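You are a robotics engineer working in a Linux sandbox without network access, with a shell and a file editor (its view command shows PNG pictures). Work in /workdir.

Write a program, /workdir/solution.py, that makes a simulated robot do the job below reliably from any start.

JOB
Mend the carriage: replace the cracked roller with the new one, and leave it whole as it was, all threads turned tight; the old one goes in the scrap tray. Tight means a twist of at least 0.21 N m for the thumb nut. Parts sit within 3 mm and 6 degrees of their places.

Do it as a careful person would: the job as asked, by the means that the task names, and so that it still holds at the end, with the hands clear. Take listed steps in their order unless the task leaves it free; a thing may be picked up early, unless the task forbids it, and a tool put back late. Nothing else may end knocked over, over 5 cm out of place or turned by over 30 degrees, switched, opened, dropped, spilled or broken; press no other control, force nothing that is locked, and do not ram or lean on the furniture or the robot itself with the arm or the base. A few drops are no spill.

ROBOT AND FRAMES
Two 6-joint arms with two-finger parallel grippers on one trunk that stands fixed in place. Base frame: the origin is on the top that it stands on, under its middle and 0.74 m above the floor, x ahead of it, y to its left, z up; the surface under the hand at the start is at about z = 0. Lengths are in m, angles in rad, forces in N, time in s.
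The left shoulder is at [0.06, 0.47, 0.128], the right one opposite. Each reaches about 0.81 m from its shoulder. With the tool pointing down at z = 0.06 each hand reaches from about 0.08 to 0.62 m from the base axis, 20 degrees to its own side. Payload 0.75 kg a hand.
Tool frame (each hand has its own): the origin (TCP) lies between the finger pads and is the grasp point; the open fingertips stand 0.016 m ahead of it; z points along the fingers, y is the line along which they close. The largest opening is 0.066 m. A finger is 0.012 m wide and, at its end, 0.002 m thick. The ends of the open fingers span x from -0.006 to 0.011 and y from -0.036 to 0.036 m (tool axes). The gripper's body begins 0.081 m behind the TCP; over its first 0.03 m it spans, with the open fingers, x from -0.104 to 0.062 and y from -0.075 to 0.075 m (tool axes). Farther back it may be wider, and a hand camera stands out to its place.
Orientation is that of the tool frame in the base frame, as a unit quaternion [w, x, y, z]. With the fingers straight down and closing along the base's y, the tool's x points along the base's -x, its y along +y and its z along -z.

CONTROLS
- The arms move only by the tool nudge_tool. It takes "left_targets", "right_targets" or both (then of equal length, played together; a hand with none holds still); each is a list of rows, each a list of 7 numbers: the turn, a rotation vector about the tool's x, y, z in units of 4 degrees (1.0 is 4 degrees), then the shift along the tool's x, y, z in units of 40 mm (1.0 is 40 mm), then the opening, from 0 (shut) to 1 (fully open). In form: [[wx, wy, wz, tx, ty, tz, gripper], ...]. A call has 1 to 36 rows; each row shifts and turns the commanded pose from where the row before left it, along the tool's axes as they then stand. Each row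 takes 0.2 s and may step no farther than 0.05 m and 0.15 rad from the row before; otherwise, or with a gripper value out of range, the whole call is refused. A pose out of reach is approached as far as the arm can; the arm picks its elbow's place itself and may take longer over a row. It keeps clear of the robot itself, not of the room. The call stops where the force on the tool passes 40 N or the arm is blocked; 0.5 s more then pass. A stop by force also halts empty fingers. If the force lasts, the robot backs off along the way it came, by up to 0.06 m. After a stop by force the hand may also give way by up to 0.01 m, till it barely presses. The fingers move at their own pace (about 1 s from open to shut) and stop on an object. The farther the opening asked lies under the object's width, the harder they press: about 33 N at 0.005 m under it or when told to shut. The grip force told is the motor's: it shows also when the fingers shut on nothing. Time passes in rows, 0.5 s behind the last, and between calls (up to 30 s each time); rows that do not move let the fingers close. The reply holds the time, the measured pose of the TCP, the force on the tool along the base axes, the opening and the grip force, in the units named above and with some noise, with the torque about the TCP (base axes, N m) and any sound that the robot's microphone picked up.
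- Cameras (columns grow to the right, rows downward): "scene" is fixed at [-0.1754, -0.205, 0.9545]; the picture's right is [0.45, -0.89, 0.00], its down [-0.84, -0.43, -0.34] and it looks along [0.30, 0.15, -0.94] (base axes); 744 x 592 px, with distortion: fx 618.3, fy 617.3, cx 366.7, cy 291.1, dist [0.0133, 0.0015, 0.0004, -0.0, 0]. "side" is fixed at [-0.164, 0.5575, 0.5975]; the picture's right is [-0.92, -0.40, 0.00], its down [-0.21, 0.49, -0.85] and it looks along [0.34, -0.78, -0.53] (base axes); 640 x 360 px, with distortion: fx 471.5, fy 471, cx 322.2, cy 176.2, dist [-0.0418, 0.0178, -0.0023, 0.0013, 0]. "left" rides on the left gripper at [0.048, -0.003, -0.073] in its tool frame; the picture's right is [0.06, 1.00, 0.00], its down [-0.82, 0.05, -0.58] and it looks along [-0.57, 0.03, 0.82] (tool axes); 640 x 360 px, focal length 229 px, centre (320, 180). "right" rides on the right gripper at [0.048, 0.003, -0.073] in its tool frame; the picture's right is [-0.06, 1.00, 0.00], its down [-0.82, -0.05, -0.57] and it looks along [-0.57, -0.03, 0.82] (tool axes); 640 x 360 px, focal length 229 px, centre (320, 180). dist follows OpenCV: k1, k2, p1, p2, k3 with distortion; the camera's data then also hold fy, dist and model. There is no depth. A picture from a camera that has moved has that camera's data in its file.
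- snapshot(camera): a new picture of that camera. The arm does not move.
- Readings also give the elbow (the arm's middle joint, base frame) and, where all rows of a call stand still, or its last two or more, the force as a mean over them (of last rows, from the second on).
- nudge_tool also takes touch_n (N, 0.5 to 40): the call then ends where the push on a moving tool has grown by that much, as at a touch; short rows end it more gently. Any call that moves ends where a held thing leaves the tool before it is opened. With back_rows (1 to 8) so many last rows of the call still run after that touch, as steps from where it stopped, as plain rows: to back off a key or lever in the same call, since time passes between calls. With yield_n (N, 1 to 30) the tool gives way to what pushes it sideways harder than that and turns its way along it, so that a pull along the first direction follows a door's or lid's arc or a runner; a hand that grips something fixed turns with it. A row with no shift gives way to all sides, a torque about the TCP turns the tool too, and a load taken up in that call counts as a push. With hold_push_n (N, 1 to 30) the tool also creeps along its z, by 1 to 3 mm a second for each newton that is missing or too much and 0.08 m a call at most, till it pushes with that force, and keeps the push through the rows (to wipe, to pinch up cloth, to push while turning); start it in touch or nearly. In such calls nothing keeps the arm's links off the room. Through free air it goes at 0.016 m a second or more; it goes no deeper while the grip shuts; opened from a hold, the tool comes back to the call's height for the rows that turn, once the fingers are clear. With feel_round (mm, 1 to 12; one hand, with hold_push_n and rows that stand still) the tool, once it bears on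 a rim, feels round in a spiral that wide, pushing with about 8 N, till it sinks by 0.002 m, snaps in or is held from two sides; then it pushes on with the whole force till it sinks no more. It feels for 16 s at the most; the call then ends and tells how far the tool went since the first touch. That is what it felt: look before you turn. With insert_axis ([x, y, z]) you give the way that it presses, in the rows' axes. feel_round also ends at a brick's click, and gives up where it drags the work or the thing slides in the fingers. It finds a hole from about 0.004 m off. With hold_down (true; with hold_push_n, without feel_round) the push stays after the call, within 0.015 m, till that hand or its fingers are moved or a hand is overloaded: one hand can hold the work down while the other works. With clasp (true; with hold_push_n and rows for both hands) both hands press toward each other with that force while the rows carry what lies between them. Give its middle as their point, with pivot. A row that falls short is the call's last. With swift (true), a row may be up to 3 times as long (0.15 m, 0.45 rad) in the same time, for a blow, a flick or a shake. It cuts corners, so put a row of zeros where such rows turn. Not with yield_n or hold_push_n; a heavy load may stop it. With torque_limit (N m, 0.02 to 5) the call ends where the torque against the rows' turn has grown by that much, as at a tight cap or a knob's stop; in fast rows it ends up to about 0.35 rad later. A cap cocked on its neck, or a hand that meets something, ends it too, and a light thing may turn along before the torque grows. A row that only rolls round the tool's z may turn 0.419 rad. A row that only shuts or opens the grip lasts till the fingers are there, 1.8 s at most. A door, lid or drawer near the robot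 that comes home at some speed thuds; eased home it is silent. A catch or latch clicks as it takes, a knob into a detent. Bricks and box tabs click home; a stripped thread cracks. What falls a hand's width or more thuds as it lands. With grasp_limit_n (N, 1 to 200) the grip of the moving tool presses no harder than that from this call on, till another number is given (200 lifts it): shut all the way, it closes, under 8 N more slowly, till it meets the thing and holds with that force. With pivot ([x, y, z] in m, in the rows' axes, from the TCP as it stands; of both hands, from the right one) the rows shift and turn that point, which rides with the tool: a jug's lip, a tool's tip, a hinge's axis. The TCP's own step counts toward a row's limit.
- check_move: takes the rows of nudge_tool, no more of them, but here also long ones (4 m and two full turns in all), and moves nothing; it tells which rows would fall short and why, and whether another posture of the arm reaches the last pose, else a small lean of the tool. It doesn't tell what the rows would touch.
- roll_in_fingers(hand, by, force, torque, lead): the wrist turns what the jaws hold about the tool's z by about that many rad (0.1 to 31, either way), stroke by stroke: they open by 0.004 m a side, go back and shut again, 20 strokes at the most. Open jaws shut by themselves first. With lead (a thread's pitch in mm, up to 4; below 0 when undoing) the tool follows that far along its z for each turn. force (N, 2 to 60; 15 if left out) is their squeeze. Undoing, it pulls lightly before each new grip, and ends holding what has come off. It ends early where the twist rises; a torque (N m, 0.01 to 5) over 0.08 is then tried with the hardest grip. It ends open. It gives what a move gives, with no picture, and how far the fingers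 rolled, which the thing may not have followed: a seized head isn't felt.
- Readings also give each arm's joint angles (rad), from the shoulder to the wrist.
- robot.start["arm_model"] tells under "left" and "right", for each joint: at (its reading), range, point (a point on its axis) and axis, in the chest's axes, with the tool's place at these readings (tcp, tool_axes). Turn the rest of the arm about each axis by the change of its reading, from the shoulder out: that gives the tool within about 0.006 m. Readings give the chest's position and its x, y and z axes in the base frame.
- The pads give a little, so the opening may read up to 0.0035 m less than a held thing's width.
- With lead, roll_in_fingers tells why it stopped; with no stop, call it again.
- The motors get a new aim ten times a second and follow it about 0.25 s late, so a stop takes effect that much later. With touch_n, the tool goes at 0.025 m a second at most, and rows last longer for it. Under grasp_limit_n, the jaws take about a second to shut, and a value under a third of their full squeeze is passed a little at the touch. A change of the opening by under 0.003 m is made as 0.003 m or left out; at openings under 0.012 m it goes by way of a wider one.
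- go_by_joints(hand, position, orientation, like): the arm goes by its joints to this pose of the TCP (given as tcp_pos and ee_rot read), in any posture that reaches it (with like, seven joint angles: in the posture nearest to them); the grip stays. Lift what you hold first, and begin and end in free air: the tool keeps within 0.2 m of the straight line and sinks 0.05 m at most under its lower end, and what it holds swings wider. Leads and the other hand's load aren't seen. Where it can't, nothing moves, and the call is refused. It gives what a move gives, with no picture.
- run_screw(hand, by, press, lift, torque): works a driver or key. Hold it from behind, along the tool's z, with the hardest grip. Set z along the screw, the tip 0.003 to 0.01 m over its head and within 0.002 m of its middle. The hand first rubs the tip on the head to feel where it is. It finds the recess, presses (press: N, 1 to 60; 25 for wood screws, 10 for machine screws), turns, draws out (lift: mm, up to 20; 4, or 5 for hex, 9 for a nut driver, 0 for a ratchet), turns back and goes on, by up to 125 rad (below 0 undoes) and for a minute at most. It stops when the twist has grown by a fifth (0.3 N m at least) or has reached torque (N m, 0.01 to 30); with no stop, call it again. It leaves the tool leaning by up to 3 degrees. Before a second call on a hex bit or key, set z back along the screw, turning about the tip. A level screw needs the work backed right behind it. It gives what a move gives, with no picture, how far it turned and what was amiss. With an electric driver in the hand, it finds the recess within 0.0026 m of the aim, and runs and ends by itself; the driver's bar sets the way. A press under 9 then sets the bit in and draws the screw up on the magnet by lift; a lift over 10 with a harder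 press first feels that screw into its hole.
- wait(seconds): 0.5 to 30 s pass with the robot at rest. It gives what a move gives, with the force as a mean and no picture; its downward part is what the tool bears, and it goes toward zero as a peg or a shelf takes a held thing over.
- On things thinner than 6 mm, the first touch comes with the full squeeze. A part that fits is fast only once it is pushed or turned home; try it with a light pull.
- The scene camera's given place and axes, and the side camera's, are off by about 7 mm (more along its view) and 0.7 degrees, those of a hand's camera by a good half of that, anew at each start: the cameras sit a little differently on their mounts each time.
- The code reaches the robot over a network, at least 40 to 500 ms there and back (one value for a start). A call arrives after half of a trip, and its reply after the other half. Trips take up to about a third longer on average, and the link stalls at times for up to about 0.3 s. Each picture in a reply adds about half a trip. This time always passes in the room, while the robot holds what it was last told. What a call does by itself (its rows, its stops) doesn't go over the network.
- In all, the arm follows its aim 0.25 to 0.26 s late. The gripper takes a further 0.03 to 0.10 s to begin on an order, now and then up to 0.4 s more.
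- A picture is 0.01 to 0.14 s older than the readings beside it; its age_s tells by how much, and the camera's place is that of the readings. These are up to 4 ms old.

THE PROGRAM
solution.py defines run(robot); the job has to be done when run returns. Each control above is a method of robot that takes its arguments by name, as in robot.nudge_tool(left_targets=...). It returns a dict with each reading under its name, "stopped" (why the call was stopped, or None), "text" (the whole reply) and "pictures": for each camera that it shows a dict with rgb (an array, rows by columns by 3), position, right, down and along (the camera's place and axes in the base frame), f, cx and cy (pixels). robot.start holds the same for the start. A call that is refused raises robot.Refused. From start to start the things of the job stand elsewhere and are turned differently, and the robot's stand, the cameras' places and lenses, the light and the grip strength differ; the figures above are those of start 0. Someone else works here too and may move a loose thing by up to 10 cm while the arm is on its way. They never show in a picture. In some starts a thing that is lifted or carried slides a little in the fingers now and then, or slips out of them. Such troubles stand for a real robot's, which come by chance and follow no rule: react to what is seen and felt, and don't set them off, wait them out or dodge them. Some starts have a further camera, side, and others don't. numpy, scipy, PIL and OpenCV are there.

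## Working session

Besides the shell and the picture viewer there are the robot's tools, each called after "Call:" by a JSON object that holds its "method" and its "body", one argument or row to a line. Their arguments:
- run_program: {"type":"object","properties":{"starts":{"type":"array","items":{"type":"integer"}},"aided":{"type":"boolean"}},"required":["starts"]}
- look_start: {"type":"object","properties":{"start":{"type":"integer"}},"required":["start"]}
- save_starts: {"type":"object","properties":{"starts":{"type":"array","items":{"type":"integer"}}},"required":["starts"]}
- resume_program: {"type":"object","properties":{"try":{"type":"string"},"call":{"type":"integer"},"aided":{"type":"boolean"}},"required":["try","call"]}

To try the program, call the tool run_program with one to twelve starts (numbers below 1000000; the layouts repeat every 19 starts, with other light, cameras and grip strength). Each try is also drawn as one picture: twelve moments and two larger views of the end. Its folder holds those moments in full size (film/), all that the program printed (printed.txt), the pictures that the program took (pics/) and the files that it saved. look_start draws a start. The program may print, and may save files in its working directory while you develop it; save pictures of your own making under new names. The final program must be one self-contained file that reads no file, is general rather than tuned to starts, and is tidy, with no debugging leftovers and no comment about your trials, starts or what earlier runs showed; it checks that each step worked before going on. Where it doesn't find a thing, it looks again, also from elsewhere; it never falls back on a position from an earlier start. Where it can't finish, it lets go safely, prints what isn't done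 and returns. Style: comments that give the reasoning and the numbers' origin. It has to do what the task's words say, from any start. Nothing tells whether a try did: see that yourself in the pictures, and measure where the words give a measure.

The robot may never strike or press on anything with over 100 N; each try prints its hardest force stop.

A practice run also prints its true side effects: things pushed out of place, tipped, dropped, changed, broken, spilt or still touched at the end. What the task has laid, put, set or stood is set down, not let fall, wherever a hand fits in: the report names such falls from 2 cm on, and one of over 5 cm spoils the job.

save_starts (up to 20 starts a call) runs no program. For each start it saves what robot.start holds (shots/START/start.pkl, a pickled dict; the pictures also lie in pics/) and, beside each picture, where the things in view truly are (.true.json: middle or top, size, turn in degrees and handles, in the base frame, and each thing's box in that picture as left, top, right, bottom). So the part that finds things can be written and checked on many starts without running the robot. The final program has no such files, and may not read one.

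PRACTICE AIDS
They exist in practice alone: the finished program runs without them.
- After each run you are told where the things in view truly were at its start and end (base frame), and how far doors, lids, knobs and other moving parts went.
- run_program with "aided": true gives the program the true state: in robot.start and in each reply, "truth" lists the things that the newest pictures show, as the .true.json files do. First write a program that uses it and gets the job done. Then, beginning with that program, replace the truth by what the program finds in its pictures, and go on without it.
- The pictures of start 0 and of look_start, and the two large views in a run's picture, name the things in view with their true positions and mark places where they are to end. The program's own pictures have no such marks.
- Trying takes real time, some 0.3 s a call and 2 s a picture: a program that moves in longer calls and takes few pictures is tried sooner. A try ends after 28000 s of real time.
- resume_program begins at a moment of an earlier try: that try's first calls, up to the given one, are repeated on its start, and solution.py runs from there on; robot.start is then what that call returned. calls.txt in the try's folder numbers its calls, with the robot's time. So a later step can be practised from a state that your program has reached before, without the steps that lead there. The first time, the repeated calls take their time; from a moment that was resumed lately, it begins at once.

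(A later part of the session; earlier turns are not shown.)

Call:
{"method": "run_program", "body": {
  "starts": [274,275,276,277,278,279,280,281,282,283,284,285]
}}

```text
start 274: the program ran to its end; ended at 1131 s after 725 calls; force stops 0; side effects: none; picture: runs/032_start274/film.png
truly, at the start (base frame, m): roller middle [0.166, 0.1, 0.026], turned -90.0 degrees; roller middle [0.214, 0.1, 0.026], turned -90.0 degrees; roller middle [0.073, -0.182, 0.008], turned -26.0 degrees; roller middle [0.214, 0.02, 0.026], turned -90.0 degrees; cup deck middle [0.19, 0.06, 0.044], turned -90.0 degrees; rubber buffer middle [0.19, 0.13, 0.05], turned -90.0 degrees; rubber buffer middle [0.19, -0.01, 0.05], turned -90.0 degrees; thumb nut middle [0.19, 0.13, 0.065], turned -90.0 degrees; thumb nut middle [0.19, -0.01, 0.065], turned -90.0 degrees; cracked roller middle [0.166, 0.02, 0.026], turned -90.0 degrees; w scrap top [0.203, -0.267, 0.004], turned -82.0 degrees; leaflet middle [0.436, 0.155, 0.133], turned -83.0 degrees; carriage chassis middle [0.19, 0.06, 0.035], turned -90.0 degrees; scrap tray middle [0.203, -0.267, 0.013], turned -82.0 degrees
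truly, at the end (base frame, m): roller middle [0.166, 0.1, 0.026], turned -86.0 degrees; roller middle [0.214, 0.099, 0.026], turned -88.0 degrees; roller middle [0.166, 0.019, 0.026], turned -26.0 degrees; roller middle [0.213, 0.02, 0.026], turned -87.0 degrees; cup deck middle [0.19, 0.059, 0.044], turned -90.0 degrees; rubber buffer middle [0.189, 0.13, 0.05], turned -90.0 degrees; rubber buffer middle [0.19, -0.009, 0.05], turned -90.0 degrees; thumb nut middle [0.189, 0.13, 0.065], turned 60.0 degrees; thumb nut middle [0.19, -0.01, 0.065], turned -45.0 degrees; cracked roller middle [0.206, -0.265, 0.012], turned -166.0 degrees; w scrap top [0.203, -0.267, 0.004], turned -82.0 degrees; scrap tray middle [0.203, -0.267, 0.013], turned -82.0 degrees; leaflet middle [0.436, 0.155, 0.133], turned -83.0 degrees; green measure body middle [0.28, -0.725, 0.048], turned -102.0 degrees; short sight glass middle [0.155, -0.76, 0.018], turned 90.0 degrees; carriage chassis middle [0.189, 0.06, 0.035], turned -90.0 degrees
The carriage is mended, and the cracked roller lies in the scrap tray.

start 275: the program ran to its end; ended at 1054 s after 676 calls; force stops 0; side effects: none; picture: runs/032_start275/film.png
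truly, at the start (base frame, m): roller middle [0.166, 0.05, 0.026], turned -90.0 degrees; roller middle [0.214, 0.05, 0.026], turned -90.0 degrees; roller middle [0.148, -0.187, 0.008], turned -180.0 degrees; roller middle [0.214, -0.03, 0.026], turned -90.0 degrees; cup deck middle [0.19, 0.01, 0.044], turned -90.0 degrees; rubber buffer middle [0.19, 0.08, 0.05], turned -90.0 degrees; rubber buffer middle [0.19, -0.06, 0.05], turned -90.0 degrees; thumb nut middle [0.19, 0.08, 0.065], turned -90.0 degrees; thumb nut middle [0.19, -0.06, 0.065], turned -90.0 degrees; cracked roller middle [0.166, -0.03, 0.026], turned -90.0 degrees; w scrap top [0.298, -0.365, 0.004], turned -82.0 degrees; leaflet middle [0.451, 0.085, 0.133], turned -95.0 degrees; scrap tray middle [0.298, -0.365, 0.013], turned -82.0 degrees; carriage chassis middle [0.19, 0.01, 0.035], turned -90.0 degrees
truly, at the end (base frame, m): roller middle [0.165, 0.049, 0.026], turned -88.0 degrees; roller middle [0.213, 0.049, 0.026], turned -86.0 degrees; roller middle [0.166, -0.031, 0.026], turned -178.0 degrees; roller middle [0.214, -0.031, 0.026], turned -87.0 degrees; cup deck middle [0.19, 0.01, 0.044], turned -90.0 degrees; rubber buffer middle [0.189, 0.08, 0.05], turned -87.0 degrees; rubber buffer middle [0.19, -0.06, 0.05], turned -89.0 degrees; thumb nut middle [0.19, 0.08, 0.065], turned 61.0 degrees; thumb nut middle [0.19, -0.06, 0.065], turned 80.0 degrees; cracked roller middle [0.3, -0.36, 0.012], turned -168.0 degrees; w scrap top [0.298, -0.365, 0.004], turned -82.0 degrees; scrap tray middle [0.298, -0.365, 0.013], turned -82.0 degrees; green measure body middle [0.28, -0.775, 0.048], turned -102.0 degrees; leaflet middle [0.451, 0.085, 0.133], turned -95.0 degrees
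The carriage is mended, and the cracked roller lies in the scrap tray.

start 276: the program ran to its end; ended at 1368 s after 726 calls; force stops 0; side effects: none; picture: runs/032_start276/film.png
truly, at the start (base frame, m): roller middle [0.166, 0.1, 0.026], turned -90.0 degrees; roller middle [0.214, 0.1, 0.026], turned -90.0 degrees; roller middle [0.272, -0.041, 0.008], turned -139.0 degrees; roller middle [0.214, 0.02, 0.026], turned -90.0 degrees; cup deck middle [0.19, 0.06, 0.044], turned -90.0 degrees; rubber buffer middle [0.19, 0.13, 0.05], turned -90.0 degrees; rubber buffer middle [0.19, -0.01, 0.05], turned -90.0 degrees; thumb nut middle [0.19, 0.13, 0.065], turned -90.0 degrees; thumb nut middle [0.19, -0.01, 0.065], turned -90.0 degrees; cracked roller middle [0.166, 0.02, 0.026], turned -90.0 degrees; w scrap top [0.293, -0.305, 0.004], turned -126.0 degrees; leaflet middle [0.444, 0.186, 0.133], turned -93.0 degrees; carriage chassis middle [0.19, 0.06, 0.035], turned -90.0 degrees; scrap tray middle [0.293, -0.305, 0.013], turned -126.0 degrees
truly, at the end (base frame, m): roller middle [0.166, 0.099, 0.026], turned -89.0 degrees; roller middle [0.214, 0.099, 0.026], turned -84.0 degrees; roller middle [0.165, 0.019, 0.026], turned 134.0 degrees; roller middle [0.213, 0.019, 0.026], turned -87.0 degrees; cup deck middle [0.19, 0.06, 0.044], turned -90.0 degrees; rubber buffer middle [0.189, 0.129, 0.05], turned -88.0 degrees; rubber buffer middle [0.19, -0.01, 0.05], turned -91.0 degrees; thumb nut middle [0.189, 0.13, 0.065], turned 36.0 degrees; thumb nut middle [0.19, -0.01, 0.065], turned -30.0 degrees; cracked roller middle [0.298, -0.303, 0.012], turned -45.0 degrees; w scrap top [0.293, -0.305, 0.004], turned -126.0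 degrees; scrap tray middle [0.293, -0.305, 0.013], turned -126.0 degrees; leaflet middle [0.444, 0.186, 0.133], turned -93.0 degrees; carriage chassis middle [0.189, 0.06, 0.035], turned -90.0 degrees
The carriage is mended, and the cracked roller lies in the scrap tray.

start 277: the program ran to its end; ended at 1074 s after 765 calls; force stops 0; side effects: none; picture: runs/032_start277/film.png
truly, at the start (base frame, m): roller middle [0.166, 0.05, 0.026], turned -90.0 degrees; roller middle [0.214, 0.05, 0.026], turned -90.0 degrees; roller middle [0.277, -0.093, 0.008], turned 71.0 degrees; roller middle [0.214, -0.03, 0.026], turned -90.0 degrees; cup deck middle [0.19, 0.01, 0.044], turned -90.0 degrees; rubber buffer middle [0.19, 0.08, 0.05], turned -90.0 degrees; rubber buffer middle [0.19, -0.06, 0.05], turned -90.0 degrees; thumb nut middle [0.19, 0.08, 0.065], turned -90.0 degrees; thumb nut middle [0.19, -0.06, 0.065], turned -90.0 degrees; cracked roller middle [0.166, -0.03, 0.026], turned -90.0 degrees; w scrap top [0.098, -0.299, 0.004], turned -122.0 degrees; carriage chassis middle [0.19, 0.01, 0.035], turned -90.0 degrees; leaflet middle [0.474, -0.108, 0.133], turned -80.0 degrees; scrap tray middle [0.098, -0.299, 0.013], turned -122.0 degrees
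truly, at the end (base frame, m): roller middle [0.166, 0.049, 0.026], turned -91.0 degrees; roller middle [0.214, 0.05, 0.026], turned -91.0 degrees; roller middle [0.166, -0.031, 0.026], turned 26.0 degrees; roller middle [0.213, -0.03, 0.026], turned -91.0 degrees; cup deck middle [0.19, 0.009, 0.044], turned -90.0 degrees; rubber buffer middle [0.19, 0.08, 0.05], turned -91.0 degrees; rubber buffer middle [0.189, -0.061, 0.05], turned -93.0 degrees; thumb nut middle [0.19, 0.08, 0.065], turned 159.0 degrees; thumb nut middle [0.19, -0.06, 0.065], turned 139.0 degrees; cracked roller middle [0.105, -0.296, 0.012], turned -46.0 degrees; w scrap top [0.098, -0.299, 0.004], turned -122.0 degrees; scrap tray middle [0.098, -0.299, 0.013], turned -122.0 degrees; green measure body middle [0.28, -0.775, 0.048], turned -102.0 degrees; leaflet middle [0.474, -0.108, 0.133], turned -80.0 degrees; short sight glass middle [0.155, -0.81, 0.018], turned 90.0 degrees
the left thumb nut slipped out of the fingers; trying again
The carriage is mended, and the cracked roller lies in the scrap tray.

start 278: the program ran to its end; ended at 1276 s after 769 calls; force stops 0; side effects: none; picture: runs/032_start278/film.png
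truly, at the start (base frame, m): roller middle [0.116, 0.05, 0.026], turned -90.0 degrees; roller middle [0.164, 0.05, 0.026], turned -90.0 degrees; roller middle [0.047, -0.084, 0.008], turned 75.0 degrees; roller middle [0.164, -0.03, 0.026], turned -90.0 degrees; cup deck middle [0.14, 0.01, 0.044], turned -90.0 degrees; rubber buffer middle [0.14, 0.08, 0.05], turned -90.0 degrees; rubber buffer middle [0.14, -0.06, 0.05], turned -90.0 degrees; thumb nut middle [0.14, 0.08, 0.065], turned -90.0 degrees; thumb nut middle [0.14, -0.06, 0.065], turned -90.0 degrees; cracked roller middle [0.116, -0.03, 0.026], turned -90.0 degrees; w scrap top [0.181, -0.231, 0.004], turned -80.0 degrees; leaflet middle [0.337, 0.128, 0.133], turned -90.0 degrees; carriage chassis middle [0.14, 0.01, 0.035], turned -90.0 degrees; scrap tray middle [0.181, -0.231, 0.013], turned -80.0 degrees
truly, at the end (base frame, m): roller middle [0.116, 0.05, 0.026], turned -91.0 degrees; roller middle [0.164, 0.05, 0.026], turned -94.0 degrees; roller middle [0.116, -0.03, 0.026], turned -136.0 degrees; roller middle [0.164, -0.03, 0.026], turned -89.0 degrees; cup deck middle [0.139, 0.01, 0.044], turned -90.0 degrees; rubber buffer middle [0.14, 0.08, 0.05], turned -91.0 degrees; rubber buffer middle [0.139, -0.061, 0.05], turned -93.0 degrees; thumb nut middle [0.139, 0.08, 0.065], turned -31.0 degrees; thumb nut middle [0.14, -0.06, 0.065], turned 6.0 degrees; cracked roller middle [0.184, -0.23, 0.012], turned -165.0 degrees; w scrap top [0.181, -0.231, 0.004], turned -80.0 degrees; scrap tray middle [0.181, -0.231, 0.013], turned -80.0 degrees; leaflet middle [0.337, 0.128, 0.133], turned -90.0 degrees; green measure body middle [0.23, -0.775, 0.048], turned -102.0 degrees
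The carriage is mended, and the cracked roller lies in the scrap tray.

start 279: the program ran to its end; ended at 299 s after 126 calls; force stops 0; side effects: w nut1 on the floor; picture: runs/032_start279/film.png
truly, at the start (base frame, m): roller middle [0.166, 0.1, 0.026], turned -90.0 degrees; roller middle [0.214, 0.1, 0.026], turned -90.0 degrees; roller middle [0.316, 0.182, 0.008], turned -26.0 degrees; roller middle [0.214, 0.02, 0.026], turned -90.0 degrees; cup deck middle [0.19, 0.06, 0.044], turned -90.0 degrees; rubber buffer middle [0.19, 0.13, 0.05], turned -90.0 degrees; rubber buffer middle [0.19, -0.01, 0.05], turned -90.0 degrees; thumb nut middle [0.19, 0.13, 0.065], turned -90.0 degrees; thumb nut middle [0.19, -0.01, 0.065], turned -90.0 degrees; cracked roller middle [0.166, 0.02, 0.026], turned -90.0 degrees; w scrap top [0.224, -0.18, 0.004], turned 0.0 degrees; leaflet middle [0.516, 0.062, 0.133], turned -88.0 degrees; carriage chassis middle [0.19, 0.06, 0.035], turned -90.0 degrees; scrap tray middle [0.224, -0.18, 0.013], turned 0.0 degrees
truly, at the end (base frame, m): roller middle [0.166, 0.099, 0.026], turned -90.0 degrees; roller middle [0.214, 0.1, 0.026], turned -90.0 degrees; roller middle [0.316, 0.182, 0.008], turned -26.0 degrees; roller middle [0.214, 0.02, 0.026], turned -90.0 degrees; cup deck middle [0.19, 0.06, 0.044], turned -90.0 degrees; rubber buffer middle [0.19, 0.13, 0.05], turned -90.0 degrees; rubber buffer middle [0.191, -0.01, 0.05], turned -89.0 degrees; thumb nut middle [0.19, 0.13, 0.065], turned -90.0 degrees; thumb nut middle [0.448, 0.611, -0.726], turned -5.0 degrees; cracked roller middle [0.166, 0.019, 0.026], turned -90.0 degrees; w scrap top [0.224, -0.18, 0.004], turned 0.0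 degrees; scrap tray middle [0.224, -0.18, 0.013], turned 0.0 degrees; short sight glass middle [0.155, -0.76, 0.018], turned 90.0 degrees; carriage chassis middle [0.19, 0.06, 0.035], turned -90.0 degrees
the right thumb nut slipped out of the fingers; trying again
Not done: taking off the right thumb nut and buffer, and all that follows; the right thumb nut was not found in any place where a hand can take it.

start 280: the program ran to its end; ended at 1181 s after 747 calls; force stops 0; side effects: none; picture: runs/032_start280/film.png
truly, at the start (base frame, m): roller middle [0.166, 0.0, 0.026], turned -90.0 degrees; roller middle [0.214, 0.0, 0.026], turned -90.0 degrees; roller middle [0.3, -0.067, 0.008], turned -153.0 degrees; roller middle [0.214, -0.08, 0.026], turned -90.0 degrees; cup deck middle [0.19, -0.04, 0.044], turned -90.0 degrees; rubber buffer middle [0.19, 0.03, 0.05], turned -90.0 degrees; rubber buffer middle [0.19, -0.11, 0.05], turned -90.0 degrees; thumb nut middle [0.19, 0.03, 0.065], turned -90.0 degrees; thumb nut middle [0.19, -0.11, 0.065], turned -90.0 degrees; cracked roller middle [0.166, -0.08, 0.026], turned -90.0 degrees; w scrap top [0.129, -0.244, 0.004], turned 74.0 degrees; carriage chassis middle [0.19, -0.04, 0.035], turned -90.0 degrees; leaflet middle [0.501, -0.107, 0.133], turned -95.0 degrees; scrap tray middle [0.129, -0.244, 0.013], turned 74.0 degrees
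truly, at the end (base frame, m): roller middle [0.166, 0.0, 0.026], turned -89.0 degrees; roller middle [0.214, 0.0, 0.026], turned -91.0 degrees; roller middle [0.166, -0.08, 0.026], turned 144.0 degrees; roller middle [0.213, -0.08, 0.026], turned -91.0 degrees; cup deck middle [0.189, -0.039, 0.044], turned -90.0 degrees; rubber buffer middle [0.189, 0.03, 0.05], turned -90.0 degrees; rubber buffer middle [0.189, -0.111, 0.05], turned -90.0 degrees; thumb nut middle [0.189, 0.03, 0.065], turned 55.0 degrees; thumb nut middle [0.19, -0.11, 0.065], turned 35.0 degrees; cracked roller middle [0.13, -0.246, 0.012], turned -30.0 degrees; w scrap top [0.123, -0.245, 0.004], turned 77.0 degrees; scrap tray middle [0.123, -0.245, 0.013], turned 77.0 degrees; leaflet middle [0.501, -0.107, 0.133], turned -95.0 degrees; carriage chassis middle [0.19, -0.04, 0.035], turned -90.0 degrees
the right thumb nut slipped out of the fingers; trying again
the deck slipped out of the fingers; trying again
The carriage is mended, and the cracked roller lies in the scrap tray.

start 281: the program ran to its end; ended at 1099 s after 738 calls; force stops 0; side effects: none; picture: runs/032_start281/film.png
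truly, at the start (base frame, m): roller middle [0.166, 0.0, 0.026], turned -90.0 degrees; roller middle [0.214, 0.0, 0.026], turned -90.0 degrees; roller middle [0.016, -0.139, 0.008], turned 154.0 degrees; roller middle [0.214, -0.08, 0.026], turned -90.0 degrees; cup deck middle [0.19, -0.04, 0.044], turned -90.0 degrees; rubber buffer middle [0.19, 0.03, 0.05], turned -90.0 degrees; rubber buffer middle [0.19, -0.11, 0.05], turned -90.0 degrees; thumb nut middle [0.19, 0.03, 0.065], turned -90.0 degrees; thumb nut middle [0.19, -0.11, 0.065], turned -90.0 degrees; cracked roller middle [0.166, -0.08, 0.026], turned -90.0 degrees; w scrap top [0.061, -0.267, 0.004], turned 84.0 degrees; scrap tray middle [0.061, -0.267, 0.013], turned 84.0 degrees; leaflet middle [0.416, -0.024, 0.133], turned -90.0 degrees; carriage chassis middle [0.19, -0.04, 0.035], turned -90.0 degrees
truly, at the end (base frame, m): roller middle [0.167, 0.0, 0.026], turned -91.0 degrees; roller middle [0.215, -0.001, 0.026], turned -91.0 degrees; roller middle [0.166, -0.08, 0.026], turned -14.0 degrees; roller middle [0.214, -0.08, 0.026], turned -92.0 degrees; cup deck middle [0.19, -0.041, 0.044], turned -91.0 degrees; rubber buffer middle [0.191, 0.03, 0.05], turned -90.0 degrees; rubber buffer middle [0.189, -0.11, 0.05], turned -91.0 degrees; thumb nut middle [0.19, 0.03, 0.065], turned 55.0 degrees; thumb nut middle [0.19, -0.11, 0.065], turned -69.0 degrees; cracked roller middle [0.064, -0.266, 0.012], turned -16.0 degrees; w scrap top [0.061, -0.267, 0.004], turned 84.0 degrees; scrap tray middle [0.061, -0.267, 0.013], turned 84.0 degrees; carriage chassis middle [0.19, -0.04, 0.035], turned -90.0 degrees
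The carriage is mended, and the cracked roller lies in the scrap tray.

start 282: the program ran to its end; ended at 1178 s after 714 calls; force stops 0; side effects: none; picture: runs/032_start282/film.png
truly, at the start (base frame, m): roller middle [0.166, 0.1, 0.026], turned -90.0 degrees; roller middle [0.214, 0.1, 0.026], turned -90.0 degrees; roller middle [0.092, -0.121, 0.008], turned -180.0 degrees; roller middle [0.214, 0.02, 0.026], turned -90.0 degrees; cup deck middle [0.19, 0.06, 0.044], turned -90.0 degrees; rubber buffer middle [0.19, 0.13, 0.05], turned -90.0 degrees; rubber buffer middle [0.19, -0.01, 0.05], turned -90.0 degrees; thumb nut middle [0.19, 0.13, 0.065], turned -90.0 degrees; thumb nut middle [0.19, -0.01, 0.065], turned -90.0 degrees; cracked roller middle [0.166, 0.02, 0.026], turned -90.0 degrees; w scrap top [0.244, -0.176, 0.004], turned 126.0 degrees; leaflet middle [0.46, -0.038, 0.133], turned -94.0 degrees; carriage chassis middle [0.19, 0.06, 0.035], turned -90.0 degrees; scrap tray middle [0.244, -0.176, 0.013], turned 126.0 degrees
truly, at the end (base frame, m): roller middle [0.166, 0.099, 0.026], turned -90.0 degrees; roller middle [0.214, 0.1, 0.026], turned -90.0 degrees; roller middle [0.166, 0.019, 0.026], turned -120.0 degrees; roller middle [0.214, 0.02, 0.026], turned -90.0 degrees; cup deck middle [0.19, 0.059, 0.044], turned -90.0 degrees; rubber buffer middle [0.189, 0.129, 0.05], turned -89.0 degrees; rubber buffer middle [0.189, -0.011, 0.05], turned -90.0 degrees; thumb nut middle [0.19, 0.13, 0.065], turned -36.0 degrees; thumb nut middle [0.19, -0.01, 0.065], turned 7.0 degrees; cracked roller middle [0.249, -0.178, 0.012], turned 31.0 degrees; w scrap top [0.244, -0.176, 0.004], turned 126.0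 degrees; scrap tray middle [0.244, -0.176, 0.013], turned 126.0 degrees; carriage chassis middle [0.19, 0.06, 0.035], turned -90.0 degrees
The carriage is mended, and the cracked roller lies in the scrap tray.

start 283: the program ran to its end; ended at 1140 s after 800 calls; force stops 0; side effects: none; picture: runs/032_start283/film.png
truly, at the start (base frame, m): roller middle [0.116, 0.0, 0.026], turned -90.0 degrees; roller middle [0.164, 0.0, 0.026], turned -90.0 degrees; roller middle [0.112, -0.251, 0.008], turned -39.0 degrees; roller middle [0.164, -0.08, 0.026], turned -90.0 degrees; cup deck middle [0.14, -0.04, 0.044], turned -90.0 degrees; rubber buffer middle [0.14, 0.03, 0.05], turned -90.0 degrees; rubber buffer middle [0.14, -0.11, 0.05], turned -90.0 degrees; thumb nut middle [0.14, 0.03, 0.065], turned -90.0 degrees; thumb nut middle [0.14, -0.11, 0.065], turned -90.0 degrees; cracked roller middle [0.116, -0.08, 0.026], turned -90.0 degrees; w scrap top [0.243, -0.29, 0.004], turned -113.0 degrees; scrap tray middle [0.243, -0.29, 0.013], turned -113.0 degrees; leaflet middle [0.417, 0.077, 0.133], turned -85.0 degrees
truly, at the end (base frame, m): roller middle [0.116, 0.0, 0.026], turned -88.0 degrees; roller middle [0.164, 0.0, 0.026], turned -88.0 degrees; roller middle [0.116, -0.08, 0.026], turned -39.0 degrees; roller middle [0.163, -0.081, 0.026], turned -88.0 degrees; cup deck middle [0.141, -0.041, 0.044], turned -90.0 degrees; rubber buffer middle [0.14, 0.03, 0.05], turned -81.0 degrees; rubber buffer middle [0.14, -0.111, 0.05], turned -89.0 degrees; thumb nut middle [0.14, 0.03, 0.065], turned -54.0 degrees; thumb nut middle [0.14, -0.11, 0.065], turned -44.0 degrees; cracked roller middle [0.247, -0.295, 0.012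], turned -14.0 degrees; w scrap top [0.243, -0.29, 0.004], turned -113.0 degrees; scrap tray middle [0.243, -0.29, 0.013], turned -113.0 degrees; leaflet middle [0.417, 0.077, 0.133], turned -85.0 degrees; carriage chassis middle [0.14, -0.04, 0.035], turned -90.0 degrees; green measure body middle [0.23, -0.825, 0.048], turned -102.0 degrees
the right thumb nut slipped out of the fingers; trying again
the deck slipped out of the fingers; trying again
The carriage is mended, and the cracked roller lies in the scrap tray.

start 284: the program ran to its end; ended at 1023 s after 722 calls; force stops 0; side effects: none; picture: runs/032_start284/film.png
truly, at the start (base frame, m): roller middle [0.166, 0.1, 0.026], turned -90.0 degrees; roller middle [0.214, 0.1, 0.026], turned -90.0 degrees; roller middle [0.081, -0.168, 0.008], turned -70.0 degrees; roller middle [0.214, 0.02, 0.026], turned -90.0 degrees; cup deck middle [0.19, 0.06, 0.044], turned -90.0 degrees; rubber buffer middle [0.19, 0.13, 0.05], turned -90.0 degrees; rubber buffer middle [0.19, -0.01, 0.05], turned -90.0 degrees; thumb nut middle [0.19, 0.13, 0.065], turned -90.0 degrees; thumb nut middle [0.19, -0.01, 0.065], turned -90.0 degrees; cracked roller middle [0.166, 0.02, 0.026], turned -90.0 degrees; w scrap top [0.215, -0.254, 0.004], turned -94.0 degrees; leaflet middle [0.43, 0.164, 0.133], turned -70.0 degrees; carriage chassis middle [0.19, 0.06, 0.035], turned -90.0 degrees; scrap tray middle [0.215, -0.254, 0.013], turned -94.0 degrees
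truly, at the end (base frame, m): roller middle [0.166, 0.1, 0.026], turned -90.0 degrees; roller middle [0.213, 0.1, 0.026], turned -90.0 degrees; roller middle [0.165, 0.02, 0.026], turned -86.0 degrees; roller middle [0.213, 0.02, 0.026], turned -89.0 degrees; cup deck middle [0.19, 0.06, 0.044], turned -90.0 degrees; rubber buffer middle [0.189, 0.13, 0.05], turned -88.0 degrees; rubber buffer middle [0.189, -0.011, 0.05], turned -90.0 degrees; thumb nut middle [0.189, 0.13, 0.065], turned 4.0 degrees; thumb nut middle [0.19, -0.01, 0.065], turned 35.0 degrees; cracked roller middle [0.216, -0.252, 0.012], turned -15.0 degrees; w scrap top [0.215, -0.254, 0.004], turned -94.0 degrees; scrap tray middle [0.215, -0.254, 0.013], turned -94.0 degrees; leaflet middle [0.43, 0.164, 0.133], turned -70.0 degrees; green measure body middle [0.28, -0.725, 0.048], turned -102.0 degrees; short sight glass middle [0.155, -0.76, 0.018], turned 90.0 degrees; carriage chassis middle [0.189, 0.06, 0.035], turned -90.0 degrees
The carriage is mended, and the cracked roller lies in the scrap tray.

start 285: the program ran to its end; ended at 1116 s after 727 calls; force stops 0; side effects: none; picture: runs/032_start285/film.png
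truly, at the start (base frame, m): roller middle [0.166, 0.1, 0.026], turned -90.0 degrees; roller middle [0.214, 0.1, 0.026], turned -90.0 degrees; roller middle [0.13, -0.077, 0.008], turned -24.0 degrees; roller middle [0.214, 0.02, 0.026], turned -90.0 degrees; cup deck middle [0.19, 0.06, 0.044], turned -90.0 degrees; rubber buffer middle [0.19, 0.13, 0.05], turned -90.0 degrees; rubber buffer middle [0.19, -0.01, 0.05], turned -90.0 degrees; thumb nut middle [0.19, 0.13, 0.065], turned -90.0 degrees; thumb nut middle [0.19, -0.01, 0.065], turned -90.0 degrees; cracked roller middle [0.166, 0.02, 0.026], turned -90.0 degrees; w scrap top [0.105, -0.311, 0.004], turned -115.0 degrees; leaflet middle [0.416, 0.025, 0.133], turned -94.0 degrees; carriage chassis middle [0.19, 0.06, 0.035], turned -90.0 degrees; scrap tray middle [0.105, -0.311, 0.013], turned -115.0 degrees
truly, at the end (base frame, m): roller middle [0.167, 0.1, 0.026], turned -93.0 degrees; roller middle [0.215, 0.1, 0.026], turned -93.0 degrees; roller middle [0.166, 0.02, 0.026], turned 6.0 degrees; roller middle [0.214, 0.02, 0.026], turned -91.0 degrees; cup deck middle [0.191, 0.06, 0.044], turned -90.0 degrees; rubber buffer middle [0.191, 0.129, 0.05], turned -91.0 degrees; rubber buffer middle [0.19, -0.009, 0.05], turned -89.0 degrees; thumb nut middle [0.19, 0.13, 0.065], turned -29.0 degrees; thumb nut middle [0.19, -0.01, 0.065], turned 37.0 degrees; cracked roller middle [0.109, -0.313, 0.012], turned -30.0 degrees; w scrap top [0.105, -0.311, 0.004], turned -115.0 degrees; scrap tray middle [0.105, -0.311, 0.013], turned -115.0 degrees; green measure body middle [0.28, -0.725, 0.048], turned -102.0 degrees; short sight glass middle [0.155, -0.76, 0.018], turned 90.0 degrees; carriage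 chassis middle [0.19, 0.06, 0.035], turned -90.0 degrees; red measure body middle [0.28, -0.815, 0.042], turned -82.0 degrees
The carriage is mended, and the cracked roller lies in the scrap tray.
```

```bash
cd /workdir; cmp solution.py /tmp/final_v4.py && echo same; wc solution.py; ls runs | tail -15; ls runs/032_start279 | head -30; cat runs/032_start279/printed.txt
```

```text
same
  2014  12869 102555 solution.py
031_start271
031_start272
031_start273
032_start274
032_start275
032_start276
032_start277
032_start278
032_start279
032_start280
032_start281
032_start282
032_start283
032_start284
032_start285
calls.txt
film
film.png
pics
printed.txt
solution.py
the right thumb nut slipped out of the fingers; trying again
Not done: taking off the right thumb nut and buffer, and all that follows; the right thumb nut was not found in any place where a hand can take it.
```

View /workdir/runs/032_start279/film.png

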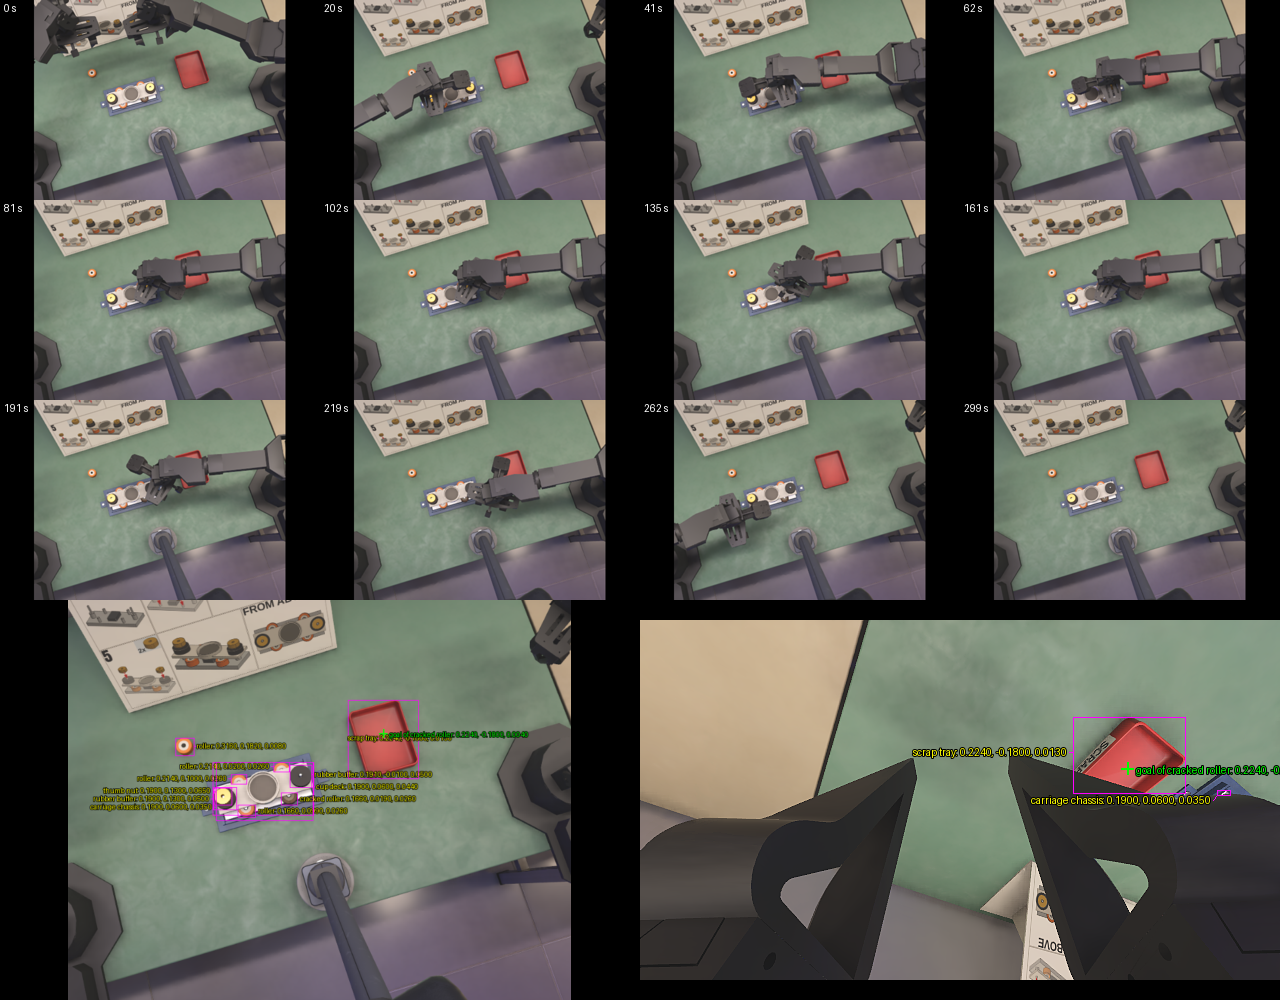

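```bash
cd /workdir; cat runs/032_start279/calls.txt | cut -c1-200 | tail -120; ls runs/032_start279/pics | tail -60
```

```text
7 27.3 s nudge_tool
8 28.9 s nudge_tool
9 29.3 s snapshot
10 33.9 s nudge_tool
11 35.5 s nudge_tool
12 40.8 s nudge_tool
13 42.4 s nudge_tool
14 42.8 s snapshot
15 48.5 s nudge_tool
16 50.1 s nudge_tool
17 50.5 s snapshot
18 56.0 s nudge_tool
19 57.7 s nudge_tool
20 58.1 s snapshot
21 60.0 s nudge_tool
22 62.1 s nudge_tool
23 63.6 s nudge_tool
24 65.9 s nudge_tool
25 67.2 s nudge_tool
26 70.7 s nudge_tool
27 72.1 s nudge_tool
28 75.6 s nudge_tool
29 77.0 s nudge_tool
30 80.6 s nudge_tool
31 82.0 s nudge_tool
32 85.6 s nudge_tool
33 87.5 s nudge_tool
34 91.0 s nudge_tool
35 92.3 s nudge_tool
36 95.7 s nudge_tool
37 97.1 s nudge_tool
38 100.7 s nudge_tool
39 102.0 s nudge_tool
40 105.4 s nudge_tool
41 106.8 s nudge_tool
42 110.5 s nudge_tool
43 111.8 s nudge_tool
44 115.3 s nudge_tool
45 117.1 s nudge_tool
46 120.7 s nudge_tool
47 122.0 s nudge_tool
48 125.3 s nudge_tool
49 126.6 s nudge_tool
50 130.1 s nudge_tool
51 131.4 s nudge_tool
52 135.0 s nudge_tool
53 136.3 s nudge_tool
54 137.8 s nudge_tool
55 141.4 s nudge_tool
56 142.8 s nudge_tool
57 146.4 s nudge_tool
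58 147.9 s nudge_tool
59 151.4 s nudge_tool
60 152.7 s nudge_tool
61 156.3 s nudge_tool
62 157.6 s nudge_tool
63 161.3 s nudge_tool
64 162.8 s nudge_tool
65 169.7 s nudge_tool
66 171.2 s nudge_tool
67 171.7 s snapshot
68 173.7 s nudge_tool
69 175.2 s nudge_tool
70 175.6 s snapshot
71 177.4 s nudge_tool
72 179.6 s nudge_tool
73 180.9 s nudge_tool
74 183.0 s nudge_tool
75 183.4 s snapshot
76 186.8 s nudge_tool
77 188.8 s nudge_tool
78 190.9 s nudge_tool
79 194.1 s nudge_tool
80 195.6 s nudge_tool
81 196.1 s snapshot
82 202.6 s nudge_tool
83 204.3 s nudge_tool
84 204.8 s snapshot
85 210.7 s nudge_tool
86 212.3 s nudge_tool
87 212.7 s snapshot
88 219.1 s nudge_tool
89 220.6 s nudge_tool
90 221.1 s snapshot
91 227.4 s nudge_tool
92 228.9 s nudge_tool
93 229.3 s snapshot
94 233.4 s nudge_tool
95 235.1 s nudge_tool
96 235.6 s snapshot
97 238.6 s nudge_tool
98 240.1 s nudge_tool
99 240.5 s snapshot
100 244.7 s nudge_tool
101 246.3 s nudge_tool
102 246.7 s snapshot
103 250.7 s nudge_tool
104 252.2 s nudge_tool
105 256.7 s nudge_tool
106 258.2 s nudge_tool
107 258.7 s snapshot
108 261.6 s nudge_tool
109 263.2 s nudge_tool
110 263.7 s snapshot
111 269.3 s nudge_tool
112 270.9 s nudge_tool
113 271.5 s snapshot
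114 277.0 s nudge_tool
115 278.6 s nudge_tool
116 279.1 s snapshot
117 282.0 s nudge_tool
118 283.5 s nudge_tool
119 284.0 s snapshot
120 288.1 s nudge_tool
121 289.6 s nudge_tool
122 290.1 s snapshot
123 291.7 s nudge_tool
124 293.9 s nudge_tool
125 297.5 s nudge_tool
126 299.1 s nudge_tool
000_left.json
000_left.png
000_right.json
000_right.png
000_scene.json
000_scene.png
000_side.json
000_side.png
004_scene.json
004_scene.png
008_left.json
008_left.png
012_left.json
012_left.png
019_right.json
019_right.png
023_right.json
023_right.png
027_right.json
027_right.png
089_right.json
089_right.png
092_right.json
092_right.png
098_right.json
098_right.png
105_right.json
105_right.png
109_scene.json
109_scene.png
112_right.json
112_right.png
116_right.json
116_right.png
119_right.json
119_right.png
123_right.json
123_right.png
126_right.json
126_right.png
130_right.json
130_right.png
135_left.json
135_left.png
139_left.json
139_left.png
142_left.json
142_left.png
146_left.json
146_left.png
149_left.json
149_left.png
152_left.json
152_left.png
```

```bash
cd /workdir/runs/032_start279/pics; python3 -c "
from PIL import Image
ims=[Image.open(f) for f in ['089_right.png','092_right.png','098_right.png','105_right.png']]
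W=Image.new('RGB',(1280,720))
for i,m in enumerate(ims): W.paste(m,((i%2)*640,(i//2)*360))
W.save('/tmp/m279.png')"; cd /workdir; grep -n "^def \|^class \|    def " solution.py
```

```text
24:def pose(rotation=np.eye(3), position=(0, 0, 0)):
31:def inverse(matrix):
35:def apply(matrix, points):
39:def twist(vector):
44:def untwist(matrix):
48:def upright(x=0.0, y=0.0, z=0.0, yaw=0.0):
52:def raised(matrix, height):
56:def backed(tool, distance):
60:def pointing_down(x, y, z, yaw):
65:def yaw_of(matrix):
70:def tilt_of(matrix):
75:def lean_of(tool):
80:def wrapped(angle, period=2 * np.pi):
84:def nearest_rotation(matrix):
89:def derivative(function, at, step=1e-5):
94:def grid(*axes):
100:class Picture:
107:    def __init__(self, data):
125:    def shows(self, stuff):
131:    def side(self, stuff):
136:    def pixels(self, points):
147:    def covers(self, pixels, margin=4):
152:def ramp(values, low, high):
156:def with_glare(picture, shown):
184:def sample(image, pixels):
193:def find_edges(picture, pixels, normals, reach, side=None):
220:def segment(start, end, count, span=(0.05, 0.95)):
226:def circle(radius, z, count=48):
232:def prism_outline(corners, foot, top, eye, spacing=4 * MM):
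242:def rectangle(half_x, half_y):
246:def moved(matrix, edge):
250:class Solid:
253:    def __init__(self, size, foot, top):
256:    def beside(self, points):
263:    def rim(self, z):
269:    def outline(self, eye):
283:    def hides(self, points, eye, margin):
299:class Shape:
309:    def __init__(self, solids, colour=None, share=0.6, band=0.0):
318:    def beside(self, points):
321:    def bands(self, points):
330:    def clearance(self, points):
335:    def hides(self, points, eye, margin):
338:    def lowest(self, place):
341:    def upside_down(self, place):
345:    def either_way(self, place):
349:class Ring(Shape):
356:    def __init__(self, radius, height, rims, circles, colour, band, boss=None, chamfered=False):
362:    def edges(self, eye):
376:    def attitudes(self):
382:class Deck(Shape):
387:    def __init__(self):
390:    def edges(self, eye):
401:    def attitudes(self):
407:class Tray(Shape):
410:    def __init__(self):
413:    def clearance(self, points):
420:class Leaflet(Shape):
425:    def __init__(self):
428:    def beside(self, points):
432:    def bands(self, points):
435:    def outside(self, points, margin=0.0):
442:    def clearance(self, points):
445:    def hides(self, points, eye, margin):
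477:def jig_outline(eye):
497:def hand_points(opening):
507:def finger_edges(opening):
513:def finger_shadow(picture, tool_to_camera, opening):
526:def project_edge(picture, to_camera, edge):
534:class Fit:
546:    def __init__(self, picture, frames, edges, spread, reaches, start=None):
566:            def misfit(state):
581:def best_start(picture, to_camera, edge, side, candidates, width):
591:class Plan:
594:    def __init__(self, picture, centre, half, z, cell=2 * MM):
604:    def leave_out(self, shape, place, margin):
609:    def shows(self, stuff):
612:    def mean(self, values, mask):
619:    def find(self, shape, allowed=True, yaws=None, on_top=True):
648:class Trouble(Exception):
652:class Mishap(Trouble):
656:class Arm:
664:    def __init__(self, robot, side):
687:    def links(self, angles):
695:    def forward(self, angles):
698:    def backward(self, target, angles):
712:    def true_pose(self, angles, state=None):
716:    def true_backward(self, target, angles):
721:    def is_sound(self, angles, margin):
734:    def angles_for(self, target, margin=1.0):
745:    def tool(self):
749:    def camera(self):
754:    def take_reading(self, read_pose, guess):
766:    def take_reply(self, reply, lost_aim=False):
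777:    def feel_load(self):
784:    def release(self):
789:    def snapshot(self):
796:    def calibrate_mount(self, picture):
798:        def to_camera(state):
815:    def play(self, path, relax=False, **options):
839:    def fail(self, reason, angles):
843:    def turning(self, start, goal, step):
852:    def line(self, start, angles, target, step):
865:    def path_through(self, targets, step):
883:    def move(self, *targets, step=25 * MM, **options):
891:    def roll(self, turn, rate=0.4, **options):
903:    def settle(self, target, point=(0, 0, 0), within=1.0 * MM, height_within=1.2 * MM, yaw_within=2 * DEG):
909:        def error(angles):
934:    def set_grip(self, opening):
950:class Thing:
958:    def __init__(self, name, shape, pose=None, seat=None, post=None):
963:    def where(self):
966:    def middle(self):
969:    def on_post(self, height):
973:class Bench:
976:    def __init__(self, robot):
995:    def standing(self, but=()):
999:    def tall(self):
1002:    def room(self, places, points, things):
1015:    def place_robot(self, base):
1023:    def find_jig(self):
1041:    def look_from_afar(self):
1046:    def find_leaflet(self):
1052:    def spot(self, picture, thing, centre=(0, 0), within=0.5, on_top=True, not_at=()):
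1077:    def in_view(self, picture, camera, edge, own=None, margin=2 * MM):
1087:    def look(self, arm):
1094:    def place_camera(self, arm, picture):
1096:        def camera(change):
1099:        def frames(change):
1105:        def edges(change, reach):
1134:    def measure(self, picture, part, guess, spread, axes=np.eye(3), reaches=(10, 6, 4, 3, 2)):
1139:        def edges(change, reach):
1153:    def measure_on_post(self, picture, part):
1159:    def likely_poses(picture, shape, attitudes, middles, count):
1178:    def measure_load(self, picture, part):
1193:    def examine(self, picture, part, middle, spacing):
1205:    def measure_steady(self, picture, part, place):
1213:    def locate(self, picture, part, centre, within):
1256:    def is_credible(self, picture, part, fit):
1276:    def share_of(self, picture, stuff, edge, own):
1283:    def at_rest(picture, shape, place):
1294:    def lies_on(picture, part, stuff):
1299:    def is_bare(self, picture, part, place, stuff):
1309:def best_of(plain, others=()):
1324:def opening_for(part):
1328:def tips_over_foot(part):
1333:def grip_on(part, place, turn, lean=0.0):
1340:def tool_for(part, place, yaw):
1352:def sits_square(part):
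1359:class Hands:
1362:    def __init__(self, robot):
1370:    def carriage_yaw(arm, part=None):
1378:    def rest_pose(arm):
1382:    def travel(self, arm, target):
1392:        def room(route, things):
1399:        def lifted(route):
1424:    def rest(self):
1429:    def choose(self, arm, tools, costs, opening, but=(), least=-6 * MM):
1451:    def best_grip(self, arm, part, place, liked=None):
1463:    def best_of_grips(self, arm, part, place, liked, leans):
1480:    def hand_for(self, arm, part):
1487:    def look_for(self, thing, point, within, arms, turn=0.0):
1498:    def places_to_search(self, thing):
1511:    def search(self, thing, arms=None):
1513:        def is_confirmed():
1530:    def hover_over(self, arm, part):
1561:    def reach_to(arm, grip):
1569:    def shut_on(arm, part):
1576:    def take(self, arm, part):
1586:    def check_load(self, arm):
1592:    def let_go(arm):
1599:    def set_down(self, arm, place, yaw, stuff="green"):
1618:    def parking_places(self, arm, next_arm):
1639:    def park(self, arm, next_arm):
1649:    def thread_on(self, arm, depth):
1660:        def tool_at(height):
1693:class Job(Hands):
1694:    def __init__(self, robot):
1700:    def survey(self):
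1721:    def calibrate(self, arm):
1736:    def find_cracked_roller(self, arm):
1751:    def carry(self, arm, part, deliver, arrived):
1778:    def back_off(self, part):
1789:    def is_home(self, part):
1796:    def put_aside(self, arm, part):
1797:        def is_parked(part):
1804:    def put_in_tray(self, arm, part):
1807:        def deliver(*_):
1820:        def is_in_tray(part):
1825:    def put_back(self, arm, part):
1826:        def deliver(*_):
1837:    def free_turns(self, arm):
1847:    def start_thread(self, arm):
1855:    def begin_stroke(self, arm, nut, roll):
1862:    def turn_nut(self, arm, nut, height, **options):
1883:    def unscrew(self, arm, nut):
1906:    def tighten(self, arm, nut, enough):
1926:    def screw_on(self, arm, nut):
1944:    def mend(self):
1982:    def give_up(self):
1986:        def park():
1990:        def lower():
1994:        def let_go():
2006:def run(robot):
```

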